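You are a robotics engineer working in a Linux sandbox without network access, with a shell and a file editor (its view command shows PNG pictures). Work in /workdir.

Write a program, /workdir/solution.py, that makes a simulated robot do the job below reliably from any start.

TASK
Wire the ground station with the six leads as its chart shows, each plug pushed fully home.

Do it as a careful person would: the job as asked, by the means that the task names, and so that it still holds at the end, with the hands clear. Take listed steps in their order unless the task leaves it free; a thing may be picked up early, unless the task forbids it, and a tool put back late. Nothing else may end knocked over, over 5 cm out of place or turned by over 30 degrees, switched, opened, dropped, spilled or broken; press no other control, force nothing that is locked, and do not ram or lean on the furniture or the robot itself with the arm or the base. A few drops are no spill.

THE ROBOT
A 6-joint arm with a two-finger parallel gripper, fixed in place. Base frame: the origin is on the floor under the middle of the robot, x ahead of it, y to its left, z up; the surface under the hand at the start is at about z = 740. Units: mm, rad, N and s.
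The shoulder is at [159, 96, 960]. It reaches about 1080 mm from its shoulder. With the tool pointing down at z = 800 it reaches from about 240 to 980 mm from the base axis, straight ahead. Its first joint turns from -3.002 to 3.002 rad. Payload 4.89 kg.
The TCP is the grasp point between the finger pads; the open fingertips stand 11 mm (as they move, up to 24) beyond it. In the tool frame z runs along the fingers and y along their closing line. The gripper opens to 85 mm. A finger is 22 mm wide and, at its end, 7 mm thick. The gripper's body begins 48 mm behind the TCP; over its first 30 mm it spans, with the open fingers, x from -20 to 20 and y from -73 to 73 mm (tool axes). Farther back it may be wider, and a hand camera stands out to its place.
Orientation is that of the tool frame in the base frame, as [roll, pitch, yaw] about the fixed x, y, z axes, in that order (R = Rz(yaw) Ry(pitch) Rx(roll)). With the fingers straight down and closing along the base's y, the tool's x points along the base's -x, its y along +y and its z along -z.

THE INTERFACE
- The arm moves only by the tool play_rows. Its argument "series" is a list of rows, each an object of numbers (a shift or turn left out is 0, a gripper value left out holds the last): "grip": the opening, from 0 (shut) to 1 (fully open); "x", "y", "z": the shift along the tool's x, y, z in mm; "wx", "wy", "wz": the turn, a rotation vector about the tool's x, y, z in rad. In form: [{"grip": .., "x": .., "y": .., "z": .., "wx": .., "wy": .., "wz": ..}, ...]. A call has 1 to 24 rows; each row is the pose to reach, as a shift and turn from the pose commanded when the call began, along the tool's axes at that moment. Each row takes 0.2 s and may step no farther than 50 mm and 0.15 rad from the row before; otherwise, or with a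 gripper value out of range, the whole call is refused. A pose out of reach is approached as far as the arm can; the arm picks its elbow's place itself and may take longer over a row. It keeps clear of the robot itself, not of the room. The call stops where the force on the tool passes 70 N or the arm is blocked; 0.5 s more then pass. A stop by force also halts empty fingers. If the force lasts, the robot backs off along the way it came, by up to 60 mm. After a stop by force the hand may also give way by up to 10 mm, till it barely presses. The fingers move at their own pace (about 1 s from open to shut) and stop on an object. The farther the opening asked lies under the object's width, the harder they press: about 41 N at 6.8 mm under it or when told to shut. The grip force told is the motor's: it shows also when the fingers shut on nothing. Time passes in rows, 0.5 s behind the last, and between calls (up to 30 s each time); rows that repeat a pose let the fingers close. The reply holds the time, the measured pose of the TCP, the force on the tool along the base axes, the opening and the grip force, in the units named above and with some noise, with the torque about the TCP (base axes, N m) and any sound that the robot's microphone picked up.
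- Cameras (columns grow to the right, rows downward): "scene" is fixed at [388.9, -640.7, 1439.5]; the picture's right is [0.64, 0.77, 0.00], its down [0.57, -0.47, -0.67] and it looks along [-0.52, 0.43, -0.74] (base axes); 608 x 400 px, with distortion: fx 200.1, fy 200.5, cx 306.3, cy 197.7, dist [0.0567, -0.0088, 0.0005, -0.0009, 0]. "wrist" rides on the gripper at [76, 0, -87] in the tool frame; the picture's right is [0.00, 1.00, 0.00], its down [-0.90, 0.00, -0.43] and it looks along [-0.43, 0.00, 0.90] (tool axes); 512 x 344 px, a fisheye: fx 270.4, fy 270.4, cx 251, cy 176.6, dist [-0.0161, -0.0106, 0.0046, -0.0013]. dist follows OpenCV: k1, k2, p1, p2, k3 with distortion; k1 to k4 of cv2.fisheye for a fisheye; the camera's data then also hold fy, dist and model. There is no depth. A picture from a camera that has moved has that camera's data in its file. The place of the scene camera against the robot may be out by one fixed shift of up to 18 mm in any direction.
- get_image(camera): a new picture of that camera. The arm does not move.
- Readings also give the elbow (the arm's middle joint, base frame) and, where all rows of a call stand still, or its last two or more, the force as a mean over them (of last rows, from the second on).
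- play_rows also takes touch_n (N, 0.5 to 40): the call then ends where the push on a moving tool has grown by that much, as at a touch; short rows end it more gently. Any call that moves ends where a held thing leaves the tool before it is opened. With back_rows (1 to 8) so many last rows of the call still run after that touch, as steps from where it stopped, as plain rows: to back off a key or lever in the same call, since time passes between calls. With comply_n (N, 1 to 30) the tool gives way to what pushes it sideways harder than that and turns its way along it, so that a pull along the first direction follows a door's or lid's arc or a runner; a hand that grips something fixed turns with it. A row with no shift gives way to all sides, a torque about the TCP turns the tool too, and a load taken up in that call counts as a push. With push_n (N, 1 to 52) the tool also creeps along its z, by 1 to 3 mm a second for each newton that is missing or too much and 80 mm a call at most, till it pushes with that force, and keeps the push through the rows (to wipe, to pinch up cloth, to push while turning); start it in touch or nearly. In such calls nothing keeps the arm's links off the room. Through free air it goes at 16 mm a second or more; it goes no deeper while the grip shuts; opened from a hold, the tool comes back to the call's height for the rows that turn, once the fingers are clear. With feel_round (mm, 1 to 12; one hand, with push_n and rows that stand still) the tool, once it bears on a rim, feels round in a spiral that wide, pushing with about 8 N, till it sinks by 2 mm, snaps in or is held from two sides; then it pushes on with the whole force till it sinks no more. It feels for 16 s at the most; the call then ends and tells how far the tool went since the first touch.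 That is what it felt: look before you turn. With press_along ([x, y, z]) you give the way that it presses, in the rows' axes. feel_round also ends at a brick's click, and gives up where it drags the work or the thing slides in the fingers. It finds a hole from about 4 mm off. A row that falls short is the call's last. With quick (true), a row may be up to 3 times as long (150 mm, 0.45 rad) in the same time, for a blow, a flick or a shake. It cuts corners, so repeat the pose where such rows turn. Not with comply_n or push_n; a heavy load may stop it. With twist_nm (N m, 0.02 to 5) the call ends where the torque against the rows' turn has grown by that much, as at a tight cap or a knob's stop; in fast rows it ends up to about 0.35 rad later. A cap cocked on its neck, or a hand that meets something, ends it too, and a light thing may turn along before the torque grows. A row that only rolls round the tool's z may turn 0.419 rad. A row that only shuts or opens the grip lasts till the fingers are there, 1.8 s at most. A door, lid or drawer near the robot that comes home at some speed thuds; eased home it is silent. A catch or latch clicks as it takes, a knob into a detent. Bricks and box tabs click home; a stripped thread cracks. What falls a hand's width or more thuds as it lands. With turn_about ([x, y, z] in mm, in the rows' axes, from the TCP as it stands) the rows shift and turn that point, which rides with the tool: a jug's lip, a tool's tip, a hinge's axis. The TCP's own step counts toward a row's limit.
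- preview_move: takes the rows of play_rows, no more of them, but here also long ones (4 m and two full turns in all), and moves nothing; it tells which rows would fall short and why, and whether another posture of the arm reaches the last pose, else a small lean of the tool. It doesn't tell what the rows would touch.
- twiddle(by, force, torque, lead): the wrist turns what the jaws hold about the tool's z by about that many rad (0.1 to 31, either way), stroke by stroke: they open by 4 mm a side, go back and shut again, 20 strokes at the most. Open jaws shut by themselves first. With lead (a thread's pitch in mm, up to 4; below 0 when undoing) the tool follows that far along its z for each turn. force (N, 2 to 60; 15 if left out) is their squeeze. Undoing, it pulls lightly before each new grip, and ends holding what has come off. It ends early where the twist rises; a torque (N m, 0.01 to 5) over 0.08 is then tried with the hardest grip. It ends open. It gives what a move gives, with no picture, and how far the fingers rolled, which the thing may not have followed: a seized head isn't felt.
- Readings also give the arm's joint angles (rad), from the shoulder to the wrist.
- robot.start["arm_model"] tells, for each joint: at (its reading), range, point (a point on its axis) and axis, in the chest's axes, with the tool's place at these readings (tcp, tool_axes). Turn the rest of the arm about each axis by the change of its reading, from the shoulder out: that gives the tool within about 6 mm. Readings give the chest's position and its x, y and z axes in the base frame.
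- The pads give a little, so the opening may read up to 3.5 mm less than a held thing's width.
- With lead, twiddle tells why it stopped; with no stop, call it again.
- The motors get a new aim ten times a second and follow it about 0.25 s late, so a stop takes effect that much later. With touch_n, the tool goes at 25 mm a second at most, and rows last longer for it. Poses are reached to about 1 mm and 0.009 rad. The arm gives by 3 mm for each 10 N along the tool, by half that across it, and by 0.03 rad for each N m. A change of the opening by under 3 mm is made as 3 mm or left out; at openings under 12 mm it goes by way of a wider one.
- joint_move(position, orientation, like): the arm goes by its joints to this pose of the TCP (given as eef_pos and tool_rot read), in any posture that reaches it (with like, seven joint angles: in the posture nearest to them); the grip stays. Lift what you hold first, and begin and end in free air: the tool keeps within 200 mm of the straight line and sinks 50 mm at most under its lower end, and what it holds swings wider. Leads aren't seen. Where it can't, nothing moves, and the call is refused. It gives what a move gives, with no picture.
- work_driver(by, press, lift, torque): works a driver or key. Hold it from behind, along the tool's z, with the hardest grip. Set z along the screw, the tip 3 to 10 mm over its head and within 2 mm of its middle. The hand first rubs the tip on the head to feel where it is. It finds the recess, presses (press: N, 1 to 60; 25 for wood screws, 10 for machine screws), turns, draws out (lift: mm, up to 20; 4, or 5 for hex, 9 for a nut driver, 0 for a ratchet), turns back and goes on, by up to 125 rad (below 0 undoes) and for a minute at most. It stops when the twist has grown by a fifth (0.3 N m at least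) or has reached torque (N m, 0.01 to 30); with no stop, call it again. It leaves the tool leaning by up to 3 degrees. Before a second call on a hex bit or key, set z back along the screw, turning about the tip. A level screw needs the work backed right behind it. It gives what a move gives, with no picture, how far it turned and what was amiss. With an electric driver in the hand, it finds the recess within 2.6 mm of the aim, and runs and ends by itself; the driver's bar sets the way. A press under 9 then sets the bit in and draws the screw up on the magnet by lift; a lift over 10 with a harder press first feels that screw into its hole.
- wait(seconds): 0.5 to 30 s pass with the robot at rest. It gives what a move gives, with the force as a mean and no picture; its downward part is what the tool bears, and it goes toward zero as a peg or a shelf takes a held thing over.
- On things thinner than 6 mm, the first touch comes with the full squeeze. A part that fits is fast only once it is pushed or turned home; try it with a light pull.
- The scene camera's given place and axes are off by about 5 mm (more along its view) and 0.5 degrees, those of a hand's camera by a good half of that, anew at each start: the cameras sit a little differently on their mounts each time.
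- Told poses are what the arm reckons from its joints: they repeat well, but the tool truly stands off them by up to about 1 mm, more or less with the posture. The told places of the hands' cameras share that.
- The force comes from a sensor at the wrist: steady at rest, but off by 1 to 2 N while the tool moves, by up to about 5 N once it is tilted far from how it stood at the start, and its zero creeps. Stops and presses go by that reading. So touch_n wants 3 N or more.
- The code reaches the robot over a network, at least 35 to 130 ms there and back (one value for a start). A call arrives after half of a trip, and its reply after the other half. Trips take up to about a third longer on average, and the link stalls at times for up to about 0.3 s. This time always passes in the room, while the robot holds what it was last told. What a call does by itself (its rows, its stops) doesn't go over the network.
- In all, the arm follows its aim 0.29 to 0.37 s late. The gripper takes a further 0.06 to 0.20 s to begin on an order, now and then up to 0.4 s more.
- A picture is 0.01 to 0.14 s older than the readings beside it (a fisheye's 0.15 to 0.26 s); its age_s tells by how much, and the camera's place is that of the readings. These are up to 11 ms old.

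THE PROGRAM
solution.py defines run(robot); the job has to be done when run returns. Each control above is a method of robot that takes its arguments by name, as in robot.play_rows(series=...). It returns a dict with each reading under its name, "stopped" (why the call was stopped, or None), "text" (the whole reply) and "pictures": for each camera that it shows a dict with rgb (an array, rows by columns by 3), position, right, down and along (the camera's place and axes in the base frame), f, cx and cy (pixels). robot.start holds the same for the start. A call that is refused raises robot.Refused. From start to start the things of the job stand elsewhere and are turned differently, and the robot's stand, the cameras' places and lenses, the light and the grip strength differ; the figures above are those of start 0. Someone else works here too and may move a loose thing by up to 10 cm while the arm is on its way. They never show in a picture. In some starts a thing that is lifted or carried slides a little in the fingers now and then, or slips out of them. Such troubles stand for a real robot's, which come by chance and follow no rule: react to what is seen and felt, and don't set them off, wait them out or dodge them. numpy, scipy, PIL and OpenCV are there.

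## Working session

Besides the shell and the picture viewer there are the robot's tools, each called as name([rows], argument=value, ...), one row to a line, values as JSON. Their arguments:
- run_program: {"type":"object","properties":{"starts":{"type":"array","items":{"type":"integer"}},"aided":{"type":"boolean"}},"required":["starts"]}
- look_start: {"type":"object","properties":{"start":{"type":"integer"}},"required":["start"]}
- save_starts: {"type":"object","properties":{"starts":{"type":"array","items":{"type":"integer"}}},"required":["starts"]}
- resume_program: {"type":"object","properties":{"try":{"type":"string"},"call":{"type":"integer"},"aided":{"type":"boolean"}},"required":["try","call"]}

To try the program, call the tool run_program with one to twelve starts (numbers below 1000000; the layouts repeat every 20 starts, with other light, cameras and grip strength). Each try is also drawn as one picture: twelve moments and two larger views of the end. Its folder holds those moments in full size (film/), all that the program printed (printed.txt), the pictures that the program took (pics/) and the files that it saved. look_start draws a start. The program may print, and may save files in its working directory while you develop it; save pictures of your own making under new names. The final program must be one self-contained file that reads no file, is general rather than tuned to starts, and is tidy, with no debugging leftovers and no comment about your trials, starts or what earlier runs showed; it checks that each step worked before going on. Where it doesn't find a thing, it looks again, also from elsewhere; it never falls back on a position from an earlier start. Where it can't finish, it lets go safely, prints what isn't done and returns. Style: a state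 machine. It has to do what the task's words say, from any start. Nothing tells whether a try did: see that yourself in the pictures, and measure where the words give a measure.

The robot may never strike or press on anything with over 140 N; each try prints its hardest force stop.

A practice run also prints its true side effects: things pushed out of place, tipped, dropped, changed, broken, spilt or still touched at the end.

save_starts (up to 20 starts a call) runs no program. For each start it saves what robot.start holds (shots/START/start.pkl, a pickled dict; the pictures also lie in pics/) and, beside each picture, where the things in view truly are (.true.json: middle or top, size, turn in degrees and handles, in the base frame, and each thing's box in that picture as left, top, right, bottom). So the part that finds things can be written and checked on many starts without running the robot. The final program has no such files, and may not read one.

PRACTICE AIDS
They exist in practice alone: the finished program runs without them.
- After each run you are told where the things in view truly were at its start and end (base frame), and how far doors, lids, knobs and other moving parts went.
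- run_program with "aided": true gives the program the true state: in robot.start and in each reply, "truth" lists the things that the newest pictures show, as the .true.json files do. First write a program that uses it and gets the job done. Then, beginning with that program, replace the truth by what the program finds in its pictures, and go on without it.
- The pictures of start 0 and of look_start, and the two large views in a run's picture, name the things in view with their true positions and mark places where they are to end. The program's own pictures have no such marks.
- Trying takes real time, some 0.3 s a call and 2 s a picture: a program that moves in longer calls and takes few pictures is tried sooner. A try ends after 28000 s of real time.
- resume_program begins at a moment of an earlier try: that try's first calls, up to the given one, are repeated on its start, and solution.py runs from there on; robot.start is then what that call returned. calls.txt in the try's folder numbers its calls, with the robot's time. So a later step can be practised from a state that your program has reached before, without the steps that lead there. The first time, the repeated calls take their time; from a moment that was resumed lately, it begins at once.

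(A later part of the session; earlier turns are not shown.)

```bash
cd /workdir && cat src/p3_plugs*
```

```text
# ---------------------------------------------------------------- finding the plugs

# A plug's shaded sides show less colour, so it looks this much higher than it is.
SHADE = {RED: 0.4, YELLOW: 1.3, BLUE: 0.6}
FLAT = np.eye(6)[[0, 1, 5]]  # the shifts and the turn that keep a plug on the table


@dataclass
class Plug:
    """The middle of a plug's body and its axes: toward the pin, across the width, across the thickness."""
    kind: str
    pos: np.ndarray
    rot: np.ndarray
    match: float = 0.0

    @property
    def axis(self):
        return self.rot[:, 0]

    def along(self, distance):
        return self.pos + self.axis * distance

    def __repr__(self):  # DEV
        return "%s(%.1f %.1f %.1f h%.0f t%.0f r%.0f m%.2f)" % (self.kind[0], *self.pos, math.degrees(heading_of(self.axis)), math.degrees(math.asin(-self.axis[2])), math.degrees(math.atan(self.rot[2, 1] / self.rot[2, 2])), self.match)  # DEV


def plug_axes(heading, dip=0.0, roll=0.0):
    return turn(UP * heading) @ turn(Y * dip) @ turn(X * roll)


def unhidden(view):
    """1 where a picture shows the room, 0 on the fingers and in the lens's dark corners."""
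    (pos, rot), opening = view.hand
    mask = np.zeros(view.rgb.shape[:2], np.uint8)
    cv2.circle(mask, view.centre.astype(int).tolist(), 268, 1, -1)
    for side in (-1, 1):
        rings = [np.array([[x * half, y * side, z] for x in (-1, 0, 1) for y in (inner - 1, outer + 1)])
                 for z, half, inner, outer in hand_sections(opening)]
        for pair in itertools.pairwise(rings):
            outline = view.project(np.vstack(pair) @ rot.T + pos).astype(np.int32)
            cv2.fillConvexPoly(mask, cv2.convexHull(outline), 0)
    return cv2.erode(mask, np.ones((7, 7), np.uint8)).astype(np.float32)


def crisp(rgb):
    """The picture with its grain smoothed and, if its edges are soft, sharpened."""
    rgb = rgb.astype(np.float32)
    edges = (ndimage.gaussian_gradient_magnitude(rgb[..., 1], s) for s in (0.7, 2))
    fine, coarse = (np.percentile(edge, 99.5) for edge in edges)
    near, wide = (cv2.GaussianBlur(rgb, (0, 0), s) for s in (0.6, 1.5))
    return (near + (near - wide) * float(np.clip(7.5 - 3.5 * fine / coarse, 0, 2))).clip(0, 255)


def tints(rgb):
    """How much redder and how much yellower than the table's wood each pixel is."""
    log = np.log(rgb + 12)
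    a, b = log[..., 0] - log[..., 1], log[..., 1] - log[..., 2]
    wood = (rgb[..., 0] > 80) & (rgb[..., 0] < 245) & (a > 0.08) & (a < 0.34) & (b > 0.17) & (b < 0.45)
    a0, b0 = (np.median(a[wood]), np.median(b[wood])) if wood.sum() > 3000 else (0.2, 0.3)
    return a - a0, b - b0


def colours(view):
    """For each kind of lead, how much of each pixel has its colour."""
    if view.colours is None:
        rgb = crisp(view.rgb)
        red, green, blue = rgb.transpose(2, 0, 1)
        a, b = tints(rgb)
        lit = np.clip((rgb - 20) / 25, 0, 1)
        burnt = np.clip((red - 238) / 10, 0, 1)
        patch = np.ones((5, 5), np.uint8)
        # The edge of a green thing looks yellow against the wood.
        greenish = cv2.dilate(np.minimum(-0.22 - a, b + 0.25).clip(0) * (1 - burnt), patch)
        yellow = (b - 1.5 * np.maximum(a, -0.16 * (1 - burnt)) - 3 * greenish - 0.07) * (1 + burnt)
        # In glare, yellow burns out to near white.
        around = cv2.medianBlur(view.rgb, 41).astype(np.float32)
        stands_out = (243 - around[..., 1]) / 8 * (around[..., 0] > 220) * (blue < 240)
        shine = np.maximum((185 - blue) / 25, stands_out).clip(0, 1)
        yellow = np.maximum(yellow, 0.35 * np.clip((green - 248) / 4, 0, 1) * shine)
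        signals = {RED: ((a - 0.5 * b.clip(0) - burnt * b.clip(None, 0) - 0.1) * lit[..., 0], 0.25),
                   YELLOW: (yellow * lit[..., 0], 0.19),
                   BLUE: ((-a - b - 0.5) * lit[..., 2], 0.25)}
        view.colours = {}
        for kind, (signal, faint) in signals.items():
            peak = np.clip(cv2.dilate(signal, patch), faint, 2.2 * faint)
            view.colours[kind] = np.clip(signal / peak, 0, 1).astype(np.float32)
        view.open = unhidden(view)
    return view.colours


def seen(views, kind, points):
    """Per view, the lead's colour at a 2-d array of points; NaN where the view doesn't show them."""
    values = [view.sample(colours(view)[kind], points) for view in views]
    return np.array([np.where(view.sample(view.open, points) > 0.99, value, np.nan)
                     for view, value in zip(views, values)])


def covered(views, kind, points):
    """The share of these points at which every view shows the lead's colour."""
    return float(np.ma.masked_invalid(seen(views, kind, points)).min(0).filled(0).mean())


def outline_gap(kind, pos, rot, origins, rays):
    """By how much each ray misses the coloured part of a plug (below 0: it hits)."""
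    r = rays @ rot
    o = (origins - pos) @ rot
    slant = np.abs(r)
    across = np.sqrt(np.maximum(1 - r * r, 1e-4))
    gaps = []
    body = np.array([BODY, WIDTH[kind] - 0.6, THICKNESS[kind] - 0.6]) / 2
    boxes = ((0, body - 2, 2), (-BODY / 2 - 2, (2, 0, 0), 3.4), (-BODY / 2 - 10, (7, 0, 0), 2.2))
    for middle, half, rounding in boxes:
        reach = slant @ np.array([[0, half[2], half[1]], [half[2], 0, half[0]], [half[1], half[0], 0]])
        gap = (np.abs(np.cross(o - X * middle, r)) - reach) / across
        gaps.append(gap.max(1) - rounding)
    return np.min(gaps, 0)


class Outline:
    """The pixels round a place in several views, less those of the plugs beside it, to fit a plug to."""

    def __init__(self, views, kind, place, beside=()):
        self.kind, self.weights, parts = kind, [], []
        for view in views:
            image, distance = colours(view)[kind], norm(place - view.pos)
            size = distance / view.focal[0]
            span = np.arange(-30 / size, 30 / size, max(1, round(0.9 / size))).round()
            pixels = (view.project(place).round() + np.dstack(np.meshgrid(span, span))).reshape(-1, 2)
            pixels = pixels[np.all((pixels >= 0) & (pixels < image.shape[::-1]), 1)]
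            column, row = pixels.astype(int).T
            keep, rays = view.open[row, column] > 0, view.ray(pixels)
            for other in beside:
                keep &= outline_gap(other.kind, other.pos, other.rot, view.pos, rays) > 0.5
            shown = view.sample(view.open, grid(place, X, Y, (-7, 0, 7), (-7, 0, 7))).mean()
            if shown > 0.8 and distance < 520:
                n = keep.sum()
                self.weights.append(distance ** -2)
                parts.append((np.tile(view.pos, (n, 1)), rays[keep], image[row, column][keep],
                              np.full(n, 0.25 + 0.4 * size), np.full(n, len(parts))))
        self.views = len(parts)
        if parts:
            self.origins, self.rays, self.values, self.blur, self.index = map(np.concatenate, zip(*parts))

    def gap(self, pos, rot, keep=slice(None)):
        return outline_gap(self.kind, pos, rot, self.origins[keep], self.rays[keep])

    def match(self, pos, rot, keep=slice(None)):
        """The colour inside the outline less that just outside it: 1 is a perfect match."""
        gap, values, index = self.gap(pos, rot, keep), self.values[keep], self.index[keep]
        inside, outside = (np.bincount(index, values * zone, self.views)
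                           / (np.bincount(index, zone, self.views) + 1)
                           for zone in (gap < -0.4, (gap > 1) & (gap < 4.5)))
        best = np.argsort(inside - outside)[self.views > 2:]
        return float(np.average((inside - outside)[best], weights=np.take(self.weights, best)))

    def fit(self, pos, rot, free=np.eye(6)):
        """Shift and turn a plug, in the ways that the rows of free allow, till its outline fits."""
        def place(x):
            x = x @ free
            return pos + x[:3], turn(x[3:] / 12) @ rot

        def errors(x):
            cover = 0.5 - 0.5 * np.tanh(self.gap(*place(x), keep) / (2 * blur))
            return np.r_[cover - self.values[keep], 0.1 * x]

        for reach, soft in ((8, 1.0), (4, 0.0)):
            keep = np.flatnonzero(self.gap(pos, rot) < reach)
            blur = self.blur[keep] + soft
            pos, rot = place(least_squares(errors, np.zeros(len(free)), loss="soft_l1", f_scale=0.3,
                                           ftol=1e-3, max_nfev=12).x)
        return Plug(self.kind, pos, rot, self.match(pos, rot))

    def search(self, place):
        """The plug that best explains the pixels, however it is turned."""
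        rough = slice(None, None, 5)
        turns = [plug_axes(heading, dip) for dip in (-0.5, 0, 0.5, 1.0, 1.45)
                 for heading in np.arange(0, math.tau, math.tau / 16)]
        rot = max(turns, key=lambda r: self.match(place, r, rough))
        best = self.fit(place, rot)
        roll = math.pi / 2 if self.kind == BLUE else math.pi / 4
        others = [best.rot @ HALF_TURN, best.rot @ turn(X * roll)]
        return max([best] + [self.fit(best.pos, r) for r in others], key=lambda plug: plug.match)


def thick_places(views, kind):
    """Points in space where several views show a patch of the colour that is thicker than a cord."""
    heights = np.arange(5.0, 120, 3)
    places = []
    for view in views:
        mask = (colours(view)[kind] * view.open > 0.5).astype(np.uint8)
        thick = cv2.distanceTransform(mask, cv2.DIST_L2, 5)
        ridge = cv2.GaussianBlur(thick, (0, 0), 2.5)
        rows, columns = np.nonzero((ridge == cv2.dilate(ridge, np.ones((9, 9), np.uint8))) & (thick > 2))
        for row, column in zip(rows, columns):
            ray = view.ray(np.array([column, row], float))
            line = view.pos + ray * ((heights - view.pos[2]) / ray[2])[:, None]
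            distance = norm(line[0] - view.pos)
            radius = thick[row, column] * distance / view.focal[0]
            if ray[2] > -0.3 or distance > 520 or not 3.6 < radius < 15:
                continue
            patch = line[:, None] + np.array([[0, 0, 0], [3, 0, 0], [-3, 0, 0], [0, 3, 0], [0, -3, 0]])
            others = np.ma.masked_invalid(seen([v for v in views if v is not view], kind, patch).mean(2))
            scores = (others.mean(0) - 0.15 / np.maximum(others.count(0), 1)).filled(0) - heights * 0.002
            scores[~may_hold_plug(line)] = 0
            if scores.max() > 0.4:
                places.append((scores.max(), line[scores.argmax()]))
    return [place for _, place in sorted(places, key=lambda p: -p[0])]


def may_hold_plug(points):
    """Whether these points lie on the bench, outside the units and not right on a socket."""
    x, y, z = points.T
    in_row = (x > UNIT_FRONT - 2) & (x < UNIT_BACK + 2) & (y > UNITS[-1][0]) & (y < UNITS[0][1])
    in_unit = in_row & (z < SOCKET_Z + 2)
    behind = (x > 30) & (z > 60) | (x > 75) & (y > -560)
    return (x > -335) & (x < 200) & (y > -800) & (y < 130) & ~in_unit & ~behind


def settle(outline, plug):
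    """Refit a plug that is all but flat on the table as lying there; else allow for its shaded sides."""
    on_edge = plug.kind == BLUE and abs(plug.rot[2, 1]) > 0.7
    height = (WIDTH if on_edge else THICKNESS)[plug.kind] / 2
    plug = Plug(plug.kind, plug.pos - UP * SHADE[plug.kind], plug.rot, plug.match)
    if plug.pos[2] > height + 1.8 or not -0.05 < plug.axis[2] < 0.14:
        return plug
    rot = plug_axes(heading_of(plug.axis), 0, on_edge * math.pi / 2)
    flat = outline.fit(np.r_[plug.pos[:2], height], rot, FLAT)
    return flat if flat.match > plug.match - 0.06 else plug


def find_pair(views, outline, place):
    """Two plugs that lie side by side on the table, so close that they make one patch; or none."""
    kind = outline.kind
    middle = np.r_[place[:2], THICKNESS[kind] / 2]

    def match(pair):
        return min(outline.match(a.pos, a.rot, outline.gap(b.pos, b.rot) > 0.5) for a, b in (pair, pair[::-1]))

    pairs = ([Plug(kind, middle + rot[:, 1] * side * (WIDTH[kind] + 1) / 2, rot) for side in (-1, 1)]
             for rot in map(plug_axes, np.arange(0, math.tau, math.tau / 16)))
    a, b = max(pairs, key=match)
    for _ in range(4):
        a, b = b, Outline(views, kind, place, [b]).fit(a.pos, a.rot, FLAT)
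    return [a, b] if min(a.match, b.match) > 0.62 and norm(a.pos - b.pos) > WIDTH[kind] - 1.5 else []


def overlap(a, b):
    return np.all(np.abs((a.pos - b.pos) @ b.rot) < (BODY - 2, 8, 14))


def find_plugs(views, kind, near=None):
    """The plugs of a kind that the views show, best first."""
    plugs, tried = [], []
    for place in thick_places(views, kind):
        if near is not None and norm(place - near) > 50:
            continue
        if any(norm(place - plug.pos) < 15 for plug in plugs) or any(norm(place - p) < 6 for p in tried):
            continue
        tried.append(place)
        outline = Outline(views, kind, place)
        if outline.views < 2:
            continue
        plug = settle(outline, outline.search(place))
        pin = grid(plug.pos, plug.axis, plug.rot[:, 1], (18, 21), (-2, 0, 2))
        plug.match -= 0.2 * covered(views, kind, pin)  # a true plug has bare metal there
        pair = find_pair(views, outline, place) if plug.match < 0.6 and place[2] < 16 else []
        for plug in pair or [plug]:
            inside = may_hold_plug(np.array([plug.along(-10), plug.along(10)])).all()
            if inside and plug.pos[2] > 0 and plug.match > (0.47 if plug.pos[2] < 16 else 0.6):
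                plugs.append(plug)
    plugs.sort(key=lambda plug: -plug.match)
    return [plug for i, plug in enumerate(plugs) if not any(overlap(plug, other) for other in plugs[:i])]


def slide_of(view, plug, width):
    """How far a held plug has slid toward its pin, by the two ends of its body; None if they aren't seen."""
    cell, across = 0.25, plug.rot[:, 2] * np.sign(plug.rot[:, 2] @ (view.pos - plug.pos))
    face = plug.pos + across * ((WIDTH[plug.kind] + THICKNESS[plug.kind] - width) / 2 - 0.7)
    span = np.arange(-30, 30.1, cell)
    points = grid(face, plug.axis, plug.rot[:, 1], span, np.linspace(-1.5, 1.5, 7))
    strip = view.sample(view.rgb.astype(np.float32), points)
    log, length = np.log(strip.mean(1) + 10), round((BODY - 1) / cell)
    tint = log @ {RED: (1, -0.5, -0.5), YELLOW: (0.5, 0.5, -1), BLUE: (-1, 0, 1)}[plug.kind]
    falls = -ndimage.gaussian_filter1d([tint.clip(-0.2), log.mean(1)], 0.75 / cell, order=1) / cell
    shoulder, rear = falls[0, length:], falls[1, :-length]
    best = np.argmax((np.sqrt(shoulder.clip(0)) + np.sqrt(rear.clip(0))) * (shoulder > 0.08))
    return span[best] + (BODY - 1) / 2 if shoulder[best] > 0.08 else None


def rise_of(views, name):
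    """About how high a plug stands over its seat in that socket, or None if the socket is empty."""
    kind, upright = SOCKETS[name][1], plug_axes(math.pi, math.pi / 2)
    outline = Outline(views, kind, seat_of(name))
    if not outline.views:
        return 0.0
    if outline.match(seat_of(name), upright) < 0.36 and any(
            find_ring(view, lab(view.rgb), name, 2) is not None for view in views):
        return None
    return outline.fit(seat_of(name), upright, np.eye(6)[2:3]).pos[2] - seat_of(name)[2] + 4 * (kind == BLUE)


# ---------------------------------------------------------------- following a cord

STRIDE = 6.0
BENDS = np.array([(0, 0)] + [(bend * math.cos(a), bend * math.sin(a)) for bend, n in ((0.13, 6), (0.33, 8))
                             for a in np.arange(n) * math.tau / n])


def follow_cord(views, plug, length):
    """Stride by stride, the likeliest courses of a plug's cord, best first, and how badly they fit."""
    paths, ways, costs = plug.along(-BODY / 2 - RELIEF)[None, None], -plug.axis[None], np.zeros(1)
    for _ in range(round(length / STRIDE)):
        side = np.cross(ways, (0.13, 0.21, 1))
        side /= np.linalg.norm(side, axis=1, keepdims=True)
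        ways = ways[:, None] + BENDS @ np.stack([side, np.cross(ways, side)], 1)
        ways /= np.linalg.norm(ways, axis=2, keepdims=True)
        points = paths[:, None, -1] + ways * STRIDE
        shown = seen(views, plug.kind, points)
        support = (np.nansum(shown, 0) + 0.1) / (np.isfinite(shown).sum(0) + 0.6)
        sunk = points[..., 2] < 0
        costs = (costs[:, None] + (1 - support) ** 2 + 2.5 * (BENDS ** 2).sum(1) + 9 * sunk).ravel()
        order = np.argsort(costs)
        cells = np.dstack([points / 2.5, ways / 0.3]).reshape(-1, 6)[order].round().astype(int)
        keep = order[np.sort(np.unique(cells @ 211 ** np.arange(6), return_index=True)[1])[:400]]
        paths = np.concatenate([paths[keep // len(BENDS)], points.reshape(-1, 1, 3)[keep]], 1)
        ways, costs = ways.reshape(-1, 3)[keep], costs[keep]
        yield paths, costs / (paths.shape[1] - 1)


def cord_of(views, plug, others):
    """The other plug that a plug's cord ends at or None, and whether it starts along the table."""
    flat = False
    for paths, costs in follow_cord(views, plug, CORD_LENGTH + 2 * STRIDE):
        length = (paths.shape[1] - 1) * STRIDE
        if length == 25 * STRIDE:
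            flat = paths[0, :, 2].max() < 10 and costs[0] < 0.17
        for other in others if length > CORD_LENGTH - 2 * STRIDE else []:
            there = np.linalg.norm(paths[:, -1] - other.along(-BODY / 2 - RELIEF), axis=1) < 7
            in_line = (paths[:, -1] - paths[:, -2]) @ other.axis > 0.8 * STRIDE
            if other is not plug and np.any(there & in_line):
                return other, flat
    return None, flat
```

```bash
cd /workdir && cat src/p5_job*
```

```text
# ---------------------------------------------------------------- the job

TRIES = 24  # for each link
STOPS = 12  # blocked moves in all
RIM_FORCE, BIND_FORCE, SEAT_FORCE, MOST_FORCE = 9.5, 18.0, 20.0, 26.0
LEAP = 3.2  # a plug that snaps in leaps at least this far, unless a cord lies under its shoulder
PROBES = [(0, 0), (-1.5, 0), (1.5, 0), (0, -1.4), (0, 1.4), (-3, 0), (3, 0),
          (-1.5, -1.4), (1.5, 1.4), (-1.5, 1.4), (1.5, -1.4), (-4.5, 0), (4.5, 0)]
WIPE = [(-12, 0, 12), (-12, 0, 1.2), (-3, 9, 1.2), (6, 9, 1.2), (-3, -9, 1.2), (6, -9, 1.2), (9, 0, 0.8),
        (32, 0, -0.5), (32, 0, 14), (0, 0, 14)]  # the pin's way over a socket: x, y and height


class Job:
    """The state machine: each state is a method that returns the next state, or None at the end."""

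    def __init__(self, robot):
        self.robot, self.arm = robot, Arm(robot)
        self.random = np.random.default_rng(0)
        self.tries = dict.fromkeys(CHART, 0)
        self.searches = self.stops = 0
        self.plugged = {}       # for each socket that has its plug, the plan that brought it there
        self.rises = {}         # how high each of those plugs last seemed to stand
        self.offsets = []       # how far from the aim the seats were felt to be
        self.views, self.close_views, self.loose = [], [], []
        self.doubts = 0         # rounds since a plug last went in
        self.stuck = 0          # of those, the rounds since a lead was last laid out anew
        self.attempts = []      # the places of the plugs that were tried in vain
        self.in_work = None     # the link whose lead was last handled
        self.before = []        # where the other leads' plugs lay when that lead was taken
        self.expected = None    # where its free plug should lie
        self.socket = self.plug = self.planner = self.plan = self.held = None
        self.saved = 0  # DEV

    def log(self, *a):  # DEV
        print("%.0f" % self.arm.reply["time"], *a, file=open("log.txt", "a"))  # DEV

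    def save(self, tag, views, **more):  # DEV
        self.saved += 1  # DEV
        pickle.dump(([{k: x for k, x in v.__dict__.items() if k not in ("colours", "open")} for v in views], set(self.plugged), more), open("v%03d_%s.pkl" % (self.saved, tag), "wb"))  # DEV

    def scene(self):  # DEV
        self.scenes = getattr(self, "scenes", 0) + 1  # DEV
        self.robot.get_image(camera="scene")  # DEV
        return self.scenes  # DEV

    def run(self):
        state = self.locate
        while state:
            try:
                state = state()
            except (Blocked, self.robot.Refused):
                self.log("BLOCKED in", state.__name__, str(__import__("sys").exc_info()[1])[:60], self.arm.pose[0].round(), self.arm.force.round(), self.arm.opening, "scene", self.scene())  # DEV
                self.stops += 1
                state = self.back_off if self.stops <= STOPS + 2 else self.report

    # ---- finding things

    def locate(self):
        """Find the station from above, first where the scene camera suggests, then all round."""
        arm = self.arm
        arm.use_frame(np.zeros(3), np.eye(3))
        bearing = heading_of(self.robot.start["eef_pos"])
        scene = View(self.robot.start["pictures"]["scene"], arm.frame)
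        score, modem, heading = find_station(scene, toward(bearing) * 550)
        places = [modem - toward(heading + math.pi / 2) * 260] if score > 0.4 else []
        places += [toward(bearing + change) * 750 for change in (0, 0.5, -0.5, 1.0, -1.0)]
        for place in places[self.searches:]:
            self.searches += 1
            side = heading_of(place)
            over = toward(side) * np.clip(norm(place[:2]) - 20, 560, 700) + UP * (TABLE_Z + 410)
            if arm.go([(over, tool_frame(side, -0.15))], FULL_OPENING):
                score, modem, heading = find_station(arm.view(), place)
                if score > 0.5:
                    arm.use_frame(*station_frame(modem, heading))
                    return self.calibrate
        return self.report

    def calibrate(self):
        """Look at the sockets from many sides, to fix both the station and the camera's mount."""
        pictures = []
        for y, tilts, roll, distance in CALIBRATION:
            poses = (look_pose(np.array([0, y, SOCKET_Z]), tool_frame(0, tilt) @ turn(UP * roll), distance)
                     for tilt in tilts)
            if any(self.arm.go([pose], 0) for pose in poses):
                pictures.append(self.arm.picture())
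        result = calibrate(pictures, self.arm.frame) if len(pictures) > 2 else None
        if result is None:
            return self.locate
        frame, self.arm.mount = result
        self.arm.use_frame(*frame)
        self.log("calib", len(pictures), "base", self.arm.kin.points[0].round())  # DEV
        return self.survey

    def survey(self):
        """Look over the table from end to end; after a round in vain, from other places."""
        arm = self.arm
        shift = self.random.uniform((-70, -55), (30, 55)) * (self.doubts > 0)
        self.views, self.close_views = self.close_views, []
        for i in range(7)[::1 if arm.pose[0][1] > -300 else -1]:
            x, tilt = ((-100, 0.06), (-140, -0.3))[i % 2]
            target = np.r_[shift + (x, 30 - 110 * i), 0]
            poses = (look_pose(target, tool_frame(0, tilt + more), 385) for more in (0, 0.15, -0.15, 0.35))
            if any(arm.go(arm.overhead(pose), FULL_OPENING) for pose in poses):
                self.views.append(arm.view())
        self.save("survey", self.views)  # DEV
        self.log("survey", self.saved, "n", len(self.views), "scene", self.scene())  # DEV
        return self.inspect

    def inspect(self):
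        """See whether the plugs that were put in are still there. A pop tells that one has come loose."""
        rises = {name: rise_of(self.views, name) for name in self.plugged}
        gone = [name for name in rises if rises[name] is None]
        for name in gone:
            self.log("PULLED", name)  # DEV
            del self.plugged[name], rises[name]
            self.in_work = None
        growth = {name: rise - self.rises.get(name, 0) for name, rise in rises.items()}
        self.log("  seats", *["%.1f" % rises[name] for name in SOCKETS if name in rises], "/", self.arm.pops)  # DEV
        popped, self.arm.pops, self.rises = self.arm.pops > len(gone), 0, rises
        self.find_loose()
        if popped and growth and max(growth.values()) > 2:
            self.socket = max(growth, key=growth.get)
            return self.retake
        return self.choose

    def find_loose(self):
        self.loose = [plug for kind in PAINT for plug in find_plugs(self.views, kind)
                      if all(norm(plug.pos - seat_of(name)) > 16 for name in self.plugged)]
        self.planner = Planner(self.arm, self.plugged, self.views, self.loose)

    def free_ends(self, plugs, anchor):
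        """The plugs that may belong to the lead whose other end is in that socket, each with its doubt."""
        def doubt(plug):
            partner, flat = cord_of(self.views, plug, plugs)
            stayed = any(norm(plug.pos - old.pos) < 8 and plug.axis @ old.axis > 0.95 for old in self.before)
            astray = 0 if self.expected is None else min(norm(plug.pos - self.expected), 160) / 40
            too_far = max(0, norm(plug.pos - socket_at(anchor)) - 260) / 15
            unclear = 30 * max(0, 0.8 - plug.match) + 2 * (plug.pos[2] > 60)
            return 10 * (partner is not None) + 3 * flat + 4.5 * stayed + astray + too_far + unclear
        ends = sorted(((doubt(plug), plug) for plug in plugs), key=lambda end: end[0])
        self.log("  ends", *["%s %.1f" % end[::-1] for end in ends[:3]], "off", None if self.expected is None or not ends else (ends[0][1].pos - self.expected).round())  # DEV
        return [end for end in ends if end[0] < min(8.5, ends[0][0] + 1.5)]

    def choose(self):
        """Pick the next socket and a plug for it: a lead that is half in comes first."""
        todo = [link for link in CHART if not self.plugged.keys() >= set(link) and self.tries[link] < TRIES]
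        if not todo:
            return self.finish
        link = max(todo, key=lambda link: len(self.plugged.keys() & link) - self.tries[link] // 12 / 2)
        self.tries[link] += 1
        self.doubts += 1
        self.stuck += 1
        self.socket, other = link[::-1] if link[0] in self.plugged else link
        anchored, kind = other in self.plugged, SOCKETS[self.socket][1]
        half_in = [name for name in self.plugged
                   if other_end(name) not in self.plugged and SOCKETS[name][1] == kind]
        if anchored and (self.stuck > 5 or len(half_in) > 1 and self.in_work != link):
            self.socket, self.stuck, self.in_work = other, 0, link
            return self.retake
        plugs = [plug for plug in self.loose if plug.kind == kind]
        if self.in_work != link:
            self.before, self.expected, self.in_work = [], None, link
        if anchored:
            ends = self.free_ends(plugs, other)
        else:
            count = sum(SOCKETS[name][1] == kind and name not in self.plugged for name in SOCKETS)
            ends = [(norm(plug.pos - socket_at(self.socket)) / 80 + 25 * max(0, 0.8 - plug.match), plug)
                    for plug in plugs[:count]]
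        best = self.best_plan(ends, socket_at(other) if anchored else None)
        if best is None:
            self.log("NO PLAN", self.socket, ends, plugs)  # DEV
            self.stuck += 1
            return self.survey
        self.plug, self.plan = best
        self.attempts.append(self.plug.pos)
        if anchored:
            self.expected = self.plug.pos
        elif self.plan.spot is None:
            self.before, self.expected = self.plan.others, self.plan.landing
        self.log("->", self.socket, self.plug, "spot", self.plan.spot, "held", self.plan.grasp.held, "w", self.plan.grasp.width, self.plan.grasp.opening, "cost %.1f" % self.plan.cost, "lean", self.plan.lean, self.plan.landing)  # DEV
        return self.approach

    def failures(self, plug):
        return sum(norm(plug.pos - place) < 10 for place in self.attempts)

    def best_plan(self, ends, anchor):
        """One of the plugs and the plan for it, or None. What has failed before is less and less liked."""
        def chance():
            return self.random.uniform(0, min(self.doubts - 1, 3) * 1.5)
        ends = sorted(ends, key=lambda end: end[0] + 2 * self.failures(end[1]))
        options = []
        for cost, plug in ends[:4]:
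            if not options or cost < min(option[0] for option in options):
                plan = self.planner.direct(plug, self.socket, anchor is not None, chance)
                if plan is not None:
                    options.append((cost + plan.cost + 5 * self.failures(plug), plug, plan))
        for cost, plug in ends[:2]:
            if all(option[0] > cost + 9 for option in options):
                plan = self.planner.restage(plug, anchor, chance, self.failures(plug))
                if plan is not None:
                    options.append((cost + plan.cost + self.failures(plug), plug, plan))
        return min(options, key=lambda option: option[0])[1:] if options else None

    # ---- taking a plug

    def approach(self):
        """Look at the plug from close by and follow it if it lies a little off."""
        arm, plug, grasp = self.arm, self.plug, self.plan.grasp
        look = approach_of(grasp.pose)[0]
        if not arm.go(arm.overhead(look), max(grasp.opening, 28)):
            self.log("NO WAY")  # DEV
            return self.survey
        views = [arm.view()]
        for side in (40, -40):
            pose = shifted(look, look[1][:, 1] * side + UP * 10)
            if self.planner.hand_fits([pose], 28) and arm.go([pose]):
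                views.append(arm.view())
                break
        self.save("near", views, plug=plug.__dict__)  # DEV
        beside = [other for other in self.loose if other.kind == plug.kind and 10 < norm(other.pos - plug.pos) < 22]
        outline = Outline(views, plug.kind, plug.pos, beside)
        now = outline.fit(plug.pos, plug.rot, FLAT) if outline.views else plug
        enough = min(0.65, plug.match - 0.05) - 0.08 * min(self.failures(plug) - 1, 3)
        if now.match < enough or norm(now.pos - plug.pos) > 5 or now.axis @ plug.axis < 0.97:
            self.log("MOVED", self.saved, now)  # DEV
            self.close_views = views
            return self.survey
        outline = Outline(views + self.views, plug.kind, now.pos, beside)
        now = settle(outline, outline.fit(now.pos, now.rot))
        self.log("  near", self.saved, outline.views, now, (now.pos - plug.pos).round(1))  # DEV
        change = turn(swing(plug.axis, now.axis)) if grasp.width > CORD else np.eye(3)
        grasp.pose = (now.pos + change @ (grasp.pose[0] - plug.pos), change @ grasp.pose[1])
        on_edge = np.abs(grasp.pose[1][:, 1] @ now.rot[:, 1:]).min() > 0.42
        if grasp.width > CORD and plug.kind != BLUE and on_edge:
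            grasp.slack = 5.2  # the fingers may find it across its corners
        self.plug = now
        self.planner.plugs = [other for kind in PAINT
                              for other in find_plugs(views + self.views, kind, grasp.pose[0])]
        if self.planner.meets_plug(grasp, now):
            self.log("CROWDED", self.planner.plugs)  # DEV
            self.close_views = views
            return self.survey
        return self.grip

    def grip(self):
        """Lower the fingers round the plug and shut them; the opening tells whether they have it alone."""
        arm, grasp = self.arm, self.plan.grasp
        look, over, pose = approach_of(grasp.pose)
        arm.move(between(arm.aim, look, 25) + between(look, over, 20), grasp.opening)
        stopped = arm.play(between(arm.aim, pose, 4) + [pose] * 2, touch_n=6)
        self.log("  down", bool(stopped), arm.force.round(1), (arm.pose[0] - pose[0]).round(1))  # DEV
        if norm(arm.pose[0] - pose[0]) > 5:
            self.log("SHORT")  # DEV
            return self.let_go
        arm.ease(UP * bool(stopped))
        for _ in range(2):
            arm.move([arm.aim], 0, rest=1)
            self.log("  shut", arm.opening, arm.force.round(1), (arm.pose[0] - pose[0]).round(1))  # DEV
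            if grasp.explains(arm.opening):
                pos, rot = arm.pose
                self.held = Plug(self.plug.kind, (self.plug.pos - pos) @ rot * (1, 0, 1), grasp.held.rot)
                return self.lift
            if arm.opening < grasp.width:
                break
            arm.move([arm.aim], grasp.opening, rest=0)
            arm.move([shifted(arm.aim, UP * 2.5)], rest=1)
        self.save("miss", [arm.view()])  # DEV
        self.log("MISS", self.saved)  # DEV
        return self.let_go

    def retake(self):
        """Draw a plug out of its socket, to put it in afresh; a lead that is then free is laid out anew."""
        arm, name = self.arm, self.socket
        self.plan = self.plugged[name]
        grasp, lean = self.plan.grasp, self.plan.lean
        self.planner = Planner(arm, self.plugged.keys() - {name}, self.views, self.loose)
        pose = shifted(over_socket(grasp.held, name, lean, 1.5 - PIN[grasp.held.kind]), self.offset())
        first, second = withdrawal(pose)
        self.log("RETAKE", name)  # DEV
        if not arm.go(arm.overhead(second), grasp.width + RELEASE_GAP):
            return self.survey
        arm.move(between(arm.aim, first, 15) + between(first, pose, 6), touch_n=10)
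        arm.move([arm.aim], 0, rest=1)
        if not grasp.explains(arm.opening):
            return self.release
        del self.plugged[name]
        self.held = Plug(grasp.held.kind, grasp.held.pos, grasp.held.rot)
        arm.ease(UP * (PIN[self.held.kind] + 12), 3)
        arm.pops = 0
        return self.lay_out if other_end(name) not in self.plugged else self.align

    def lay_out(self):
        """Have the free plug of the held lead come down on a clear place."""
        self.in_work = next(link for link in CHART if self.socket in link)
        self.before, self.expected = self.loose, self.planner.landing(self.socket, self.loose)[0]
        self.plan = replace(self.plan, landing=self.expected)
        self.arm.go(self.planner.way_to_socket(self.held, self.socket, self.plan.lean)[:1], step=25)
        return self.carry

    def held_now(self):
        pos, rot = self.arm.pose
        return Plug(self.held.kind, pos + rot @ self.held.pos, rot @ self.held.rot)

    def check_hold(self):
        """Measure how far the plug has slid along itself in the fingers. Tells whether it still sits well."""
        view, grasp = self.arm.view(), self.plan.grasp
        self.save("held", [view], held=self.held.__dict__, name=self.socket)  # DEV
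        slide = slide_of(view, self.held_now(), grasp.width)
        self.log("   held", self.saved, self.arm.opening, "slide", slide)  # DEV
        if slide is None or not grasp.explains(self.arm.opening):
            return False
        self.held.pos = self.held.along(slide)
        return -4.5 < (self.held.pos - grasp.held.pos) @ self.held.axis < 7

    def lift(self):
        """Lift the plug off the table, and go on to its socket or to the spot that was planned for it."""
        arm, plan = self.arm, self.plan
        arm.move(between(arm.aim, shifted(arm.aim, UP * LIFT), 9), rest=1)
        if plan.spot is None:
            return self.carry
        self.stuck -= 0.6  # a plug that is laid better is some headway
        return self.let_go if self.lay(plan.spot, plan.grasp.pose) else self.put_down

    def carry(self):
        """Take the plug to its socket by the first way that is clear."""
        arm, plan = self.arm, self.plan
        if self.check_hold():
            for way in self.planner.ways(self.held, arm.aim, self.socket, plan.lean, plan.landing):
                if self.planner.clear_path([arm.aim] + way[:-1], plan.grasp.width) and arm.go(way, step=25):
                    self.log("  carried", way[1][0].round(), arm.opening, arm.force.round(1), "scene", self.scene())  # DEV
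                    return self.align
        self.log("NO CARRY")  # DEV
        return self.put_down

    # ---- plugging in

    def align(self):
        """Over the socket, see once more how the plug sits in the fingers."""
        return self.insert if self.check_hold() else self.put_down

    def offset(self):
        return np.median(self.offsets, 0) * (1, 1, 0) if self.offsets else np.zeros(3)

    def is_home(self, leap):
        """Whether the held plug has snapped in and stands as low as the others did."""
        level = np.median(self.offsets, 0)[2] if self.offsets else 1.0
        return leap is not None and self.height() < level + (2.0 if leap > LEAP else 0.7)

    def height(self):
        """How far the held plug stands above its seat."""
        return self.held_now().pos[2] - seat_of(self.socket)[2]

    def rock(self):
        """Keep up the push and rock a plug that binds about its pin."""
        arm = self.arm
        pos, rot = arm.aim
        pivot = pos + rot @ self.held.along(BODY / 2 + PIN[self.held.kind] - 4)
        tilts = [turn(toward(angle) * 0.055) for angle in np.arange(2, 14) * math.tau / 8]
        arm.play([(pivot + tilt @ (pos - pivot), tilt @ rot) for tilt in tilts] + [arm.aim] * 2)

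    def press(self, start):
        """Push down from that pose, giving way sideways. Gives the plug's leap at the snap, or None."""
        arm = self.arm
        arm.move(between(arm.aim, start, 6), rest=1)
        rest, leap, rocks = arm.force, None, 0
        profile = []  # DEV
        for _ in range(24):
            force, height = arm.force - rest, self.height()
            entered, snapped = height < PIN[self.held.kind] - 1.7, leap is not None
            if entered and not snapped and rocks < 3 and force[2] > BIND_FORCE + 3 * rocks:
                rocks += 1
                self.rock()
                profile.append("rock")  # DEV
            elif force[2] > (SEAT_FORCE if snapped else MOST_FORCE if entered else RIM_FORCE):
                break
            else:
                give = np.clip(force * 0.25, -0.8, 0.8)
                if entered:  # a pin that is found far off is aslant, and the hand pulls it upright
                    astray = self.held_now().pos - seat_of(self.socket) - self.offset()
                    give = np.clip(np.clip(astray + give, -3, 3) - astray, -1.2, 1.2)
                upright = turn(turn_vector(start[1] @ arm.pose[1].T) * 0.7 * (force[2] > 5))
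                arm.play([(arm.aim[0] + (give[0], give[1], -2.5), upright @ arm.aim[1])] * 2)
            if arm.heard("snap") and not snapped:
                leap = height - self.height()
            profile.append("%.1f/%.0f%s" % (self.height(), (arm.force - rest)[2], "S" if arm.reply.get("heard") else ""))  # DEV
        self.log("  push", *profile, (self.held_now().pos - seat_of(self.socket))[:2].round(1), force[:2].round(1))  # DEV
        return leap

    def sweep(self, way):
        """Wipe a cord off the socket with the pin of the held plug."""
        for x, y, height in WIPE:
            pose = shifted(over_socket(self.held, self.socket, self.plan.lean, height), (X * x + Y * y) * way)
            self.arm.play(between(self.arm.aim, pose, 4) + [pose], touch_n=4)
        self.save("swept", [self.arm.view()], held=self.held.__dict__)  # DEV
        self.log("  SWEEP", self.saved)  # DEV

    def insert(self):
        """Push the plug home. If it meets the rim, try all round; if a cord is in the way, wipe it off."""
        arm, lean, pin = self.arm, self.plan.lean, PIN[self.held.kind]
        probes, sweeps, pops = list(PROBES), [-1, 1, -1], arm.pops
        while probes:
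            aside = self.offset() + plug_axes(lean) @ (*probes[0], 0)
            leap = self.press(shifted(over_socket(self.held, self.socket, lean, 3), aside))
            arm.ease(np.zeros(3))
            height = self.height()
            self.log("  eased %.1f" % height, arm.force.round(1))  # DEV
            if self.is_home(leap):
                self.offsets.append(self.held_now().pos - seat_of(self.socket))
                self.plugged[self.socket] = self.plan
                self.held, self.doubts, self.stuck, self.attempts = None, 0, 0, []
                return self.release
            self.log("RIM" if height > pin - 1.7 else "SHORT" if leap is not None else "NO SNAP", "%.1f" % height)  # DEV
            arm.ease(UP * (pin + 6 - height), 3)
            arm.pops = min(arm.pops, pops)
            if height < pin - 1.7 and not self.check_hold():
                break
            if sweeps and (leap is not None or height < 3.5 or height > pin + 2.3):
                self.sweep(sweeps.pop(0))
            else:
                probes.pop(0)
        arm.move(between(arm.aim, self.planner.way_to_socket(self.held, self.socket, lean)[0], 10))
        return self.put_down

    def release(self):
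        """Open the fingers and draw them back from a plug in its socket."""
        arm = self.arm
        arm.move([arm.aim], max(self.plan.grasp.width + RELEASE_GAP, arm.opening + 7), rest=1)
        first, second = withdrawal(arm.aim)
        arm.move(between(arm.aim, first, 10) + between(first, second, 15))
        return self.survey

    # ---- recovering

    def lay(self, spot, start):
        """Bring the held plug down on the spot till it touches; tells whether the arm can get there."""
        arm = self.arm
        up, over, end = self.planner.way_to_spot(self.held, start, spot)
        corners = [up, over, shifted(end, UP * 20)]
        if not self.planner.hand_fits([over, end], 30) or not arm.go(corners, step=25):
            return False
        arm.play(between(arm.aim, end, 4) + [end], touch_n=5)
        self.expected = spot.pos
        return True

    def put_down(self):
        """Lay the held plug on the table."""
        other, height = other_end(self.socket), self.arm.pose[0][2]
        if height > TRAVEL_Z:
            self.arm.ease(UP * (TRAVEL_Z - 60 - height), 25)
        spots = self.planner.spots(self.held_now(), socket_at(other) if other in self.plugged else None)
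        self.log("PUT DOWN")  # DEV
        for spot in spots[:30]:
            if self.lay(spot, self.arm.pose):
                break
        return self.let_go

    def let_go(self):
        """Open the fingers and rise from a plug on the table."""
        arm = self.arm
        self.held = None
        arm.ease(np.zeros(3))
        arm.move([arm.aim], max(self.plan.grasp.opening, arm.opening + 4), rest=1)
        arm.move(between(arm.aim, shifted(arm.aim, UP * 40 - arm.aim[1][:, 2] * 30), 15), rest=0)
        return self.survey

    def back_off(self):
        """After a stop: rise a little with a plug that is still held, or else draw the hand back."""
        arm = self.arm
        if self.held is not None and arm.opening > 1 and self.stops <= STOPS:
            arm.ease(UP * 20 * (arm.pose[0][2] < TRAVEL_Z))
            arm.aim = arm.pose
            return self.put_down
        self.held, self.expected = None, None
        arm.play([arm.aim] * 4, max(arm.opening, 25))
        arm.ease(UP * 30 - arm.aim[1][:, 2] * 30, 15)
        arm.aim = arm.pose
        if self.stops > STOPS:
            return self.finish
        return self.survey if arm.mount.any() else self.locate

    def finish(self):
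        """Leave the hand above the work."""
        if self.arm.pose[0][2] < TRAVEL_Z - 30:
            self.arm.go(self.arm.overhead(self.arm.aim)[:1])
        return self.report

    def report(self):
        """Print what is not done."""
        missing = [name for name in SOCKETS if name not in self.plugged]
        print("Not plugged in: " + ", ".join(missing) if missing else "All six leads are plugged in.")
        return None


def run(robot):
    Job(robot).run()
```

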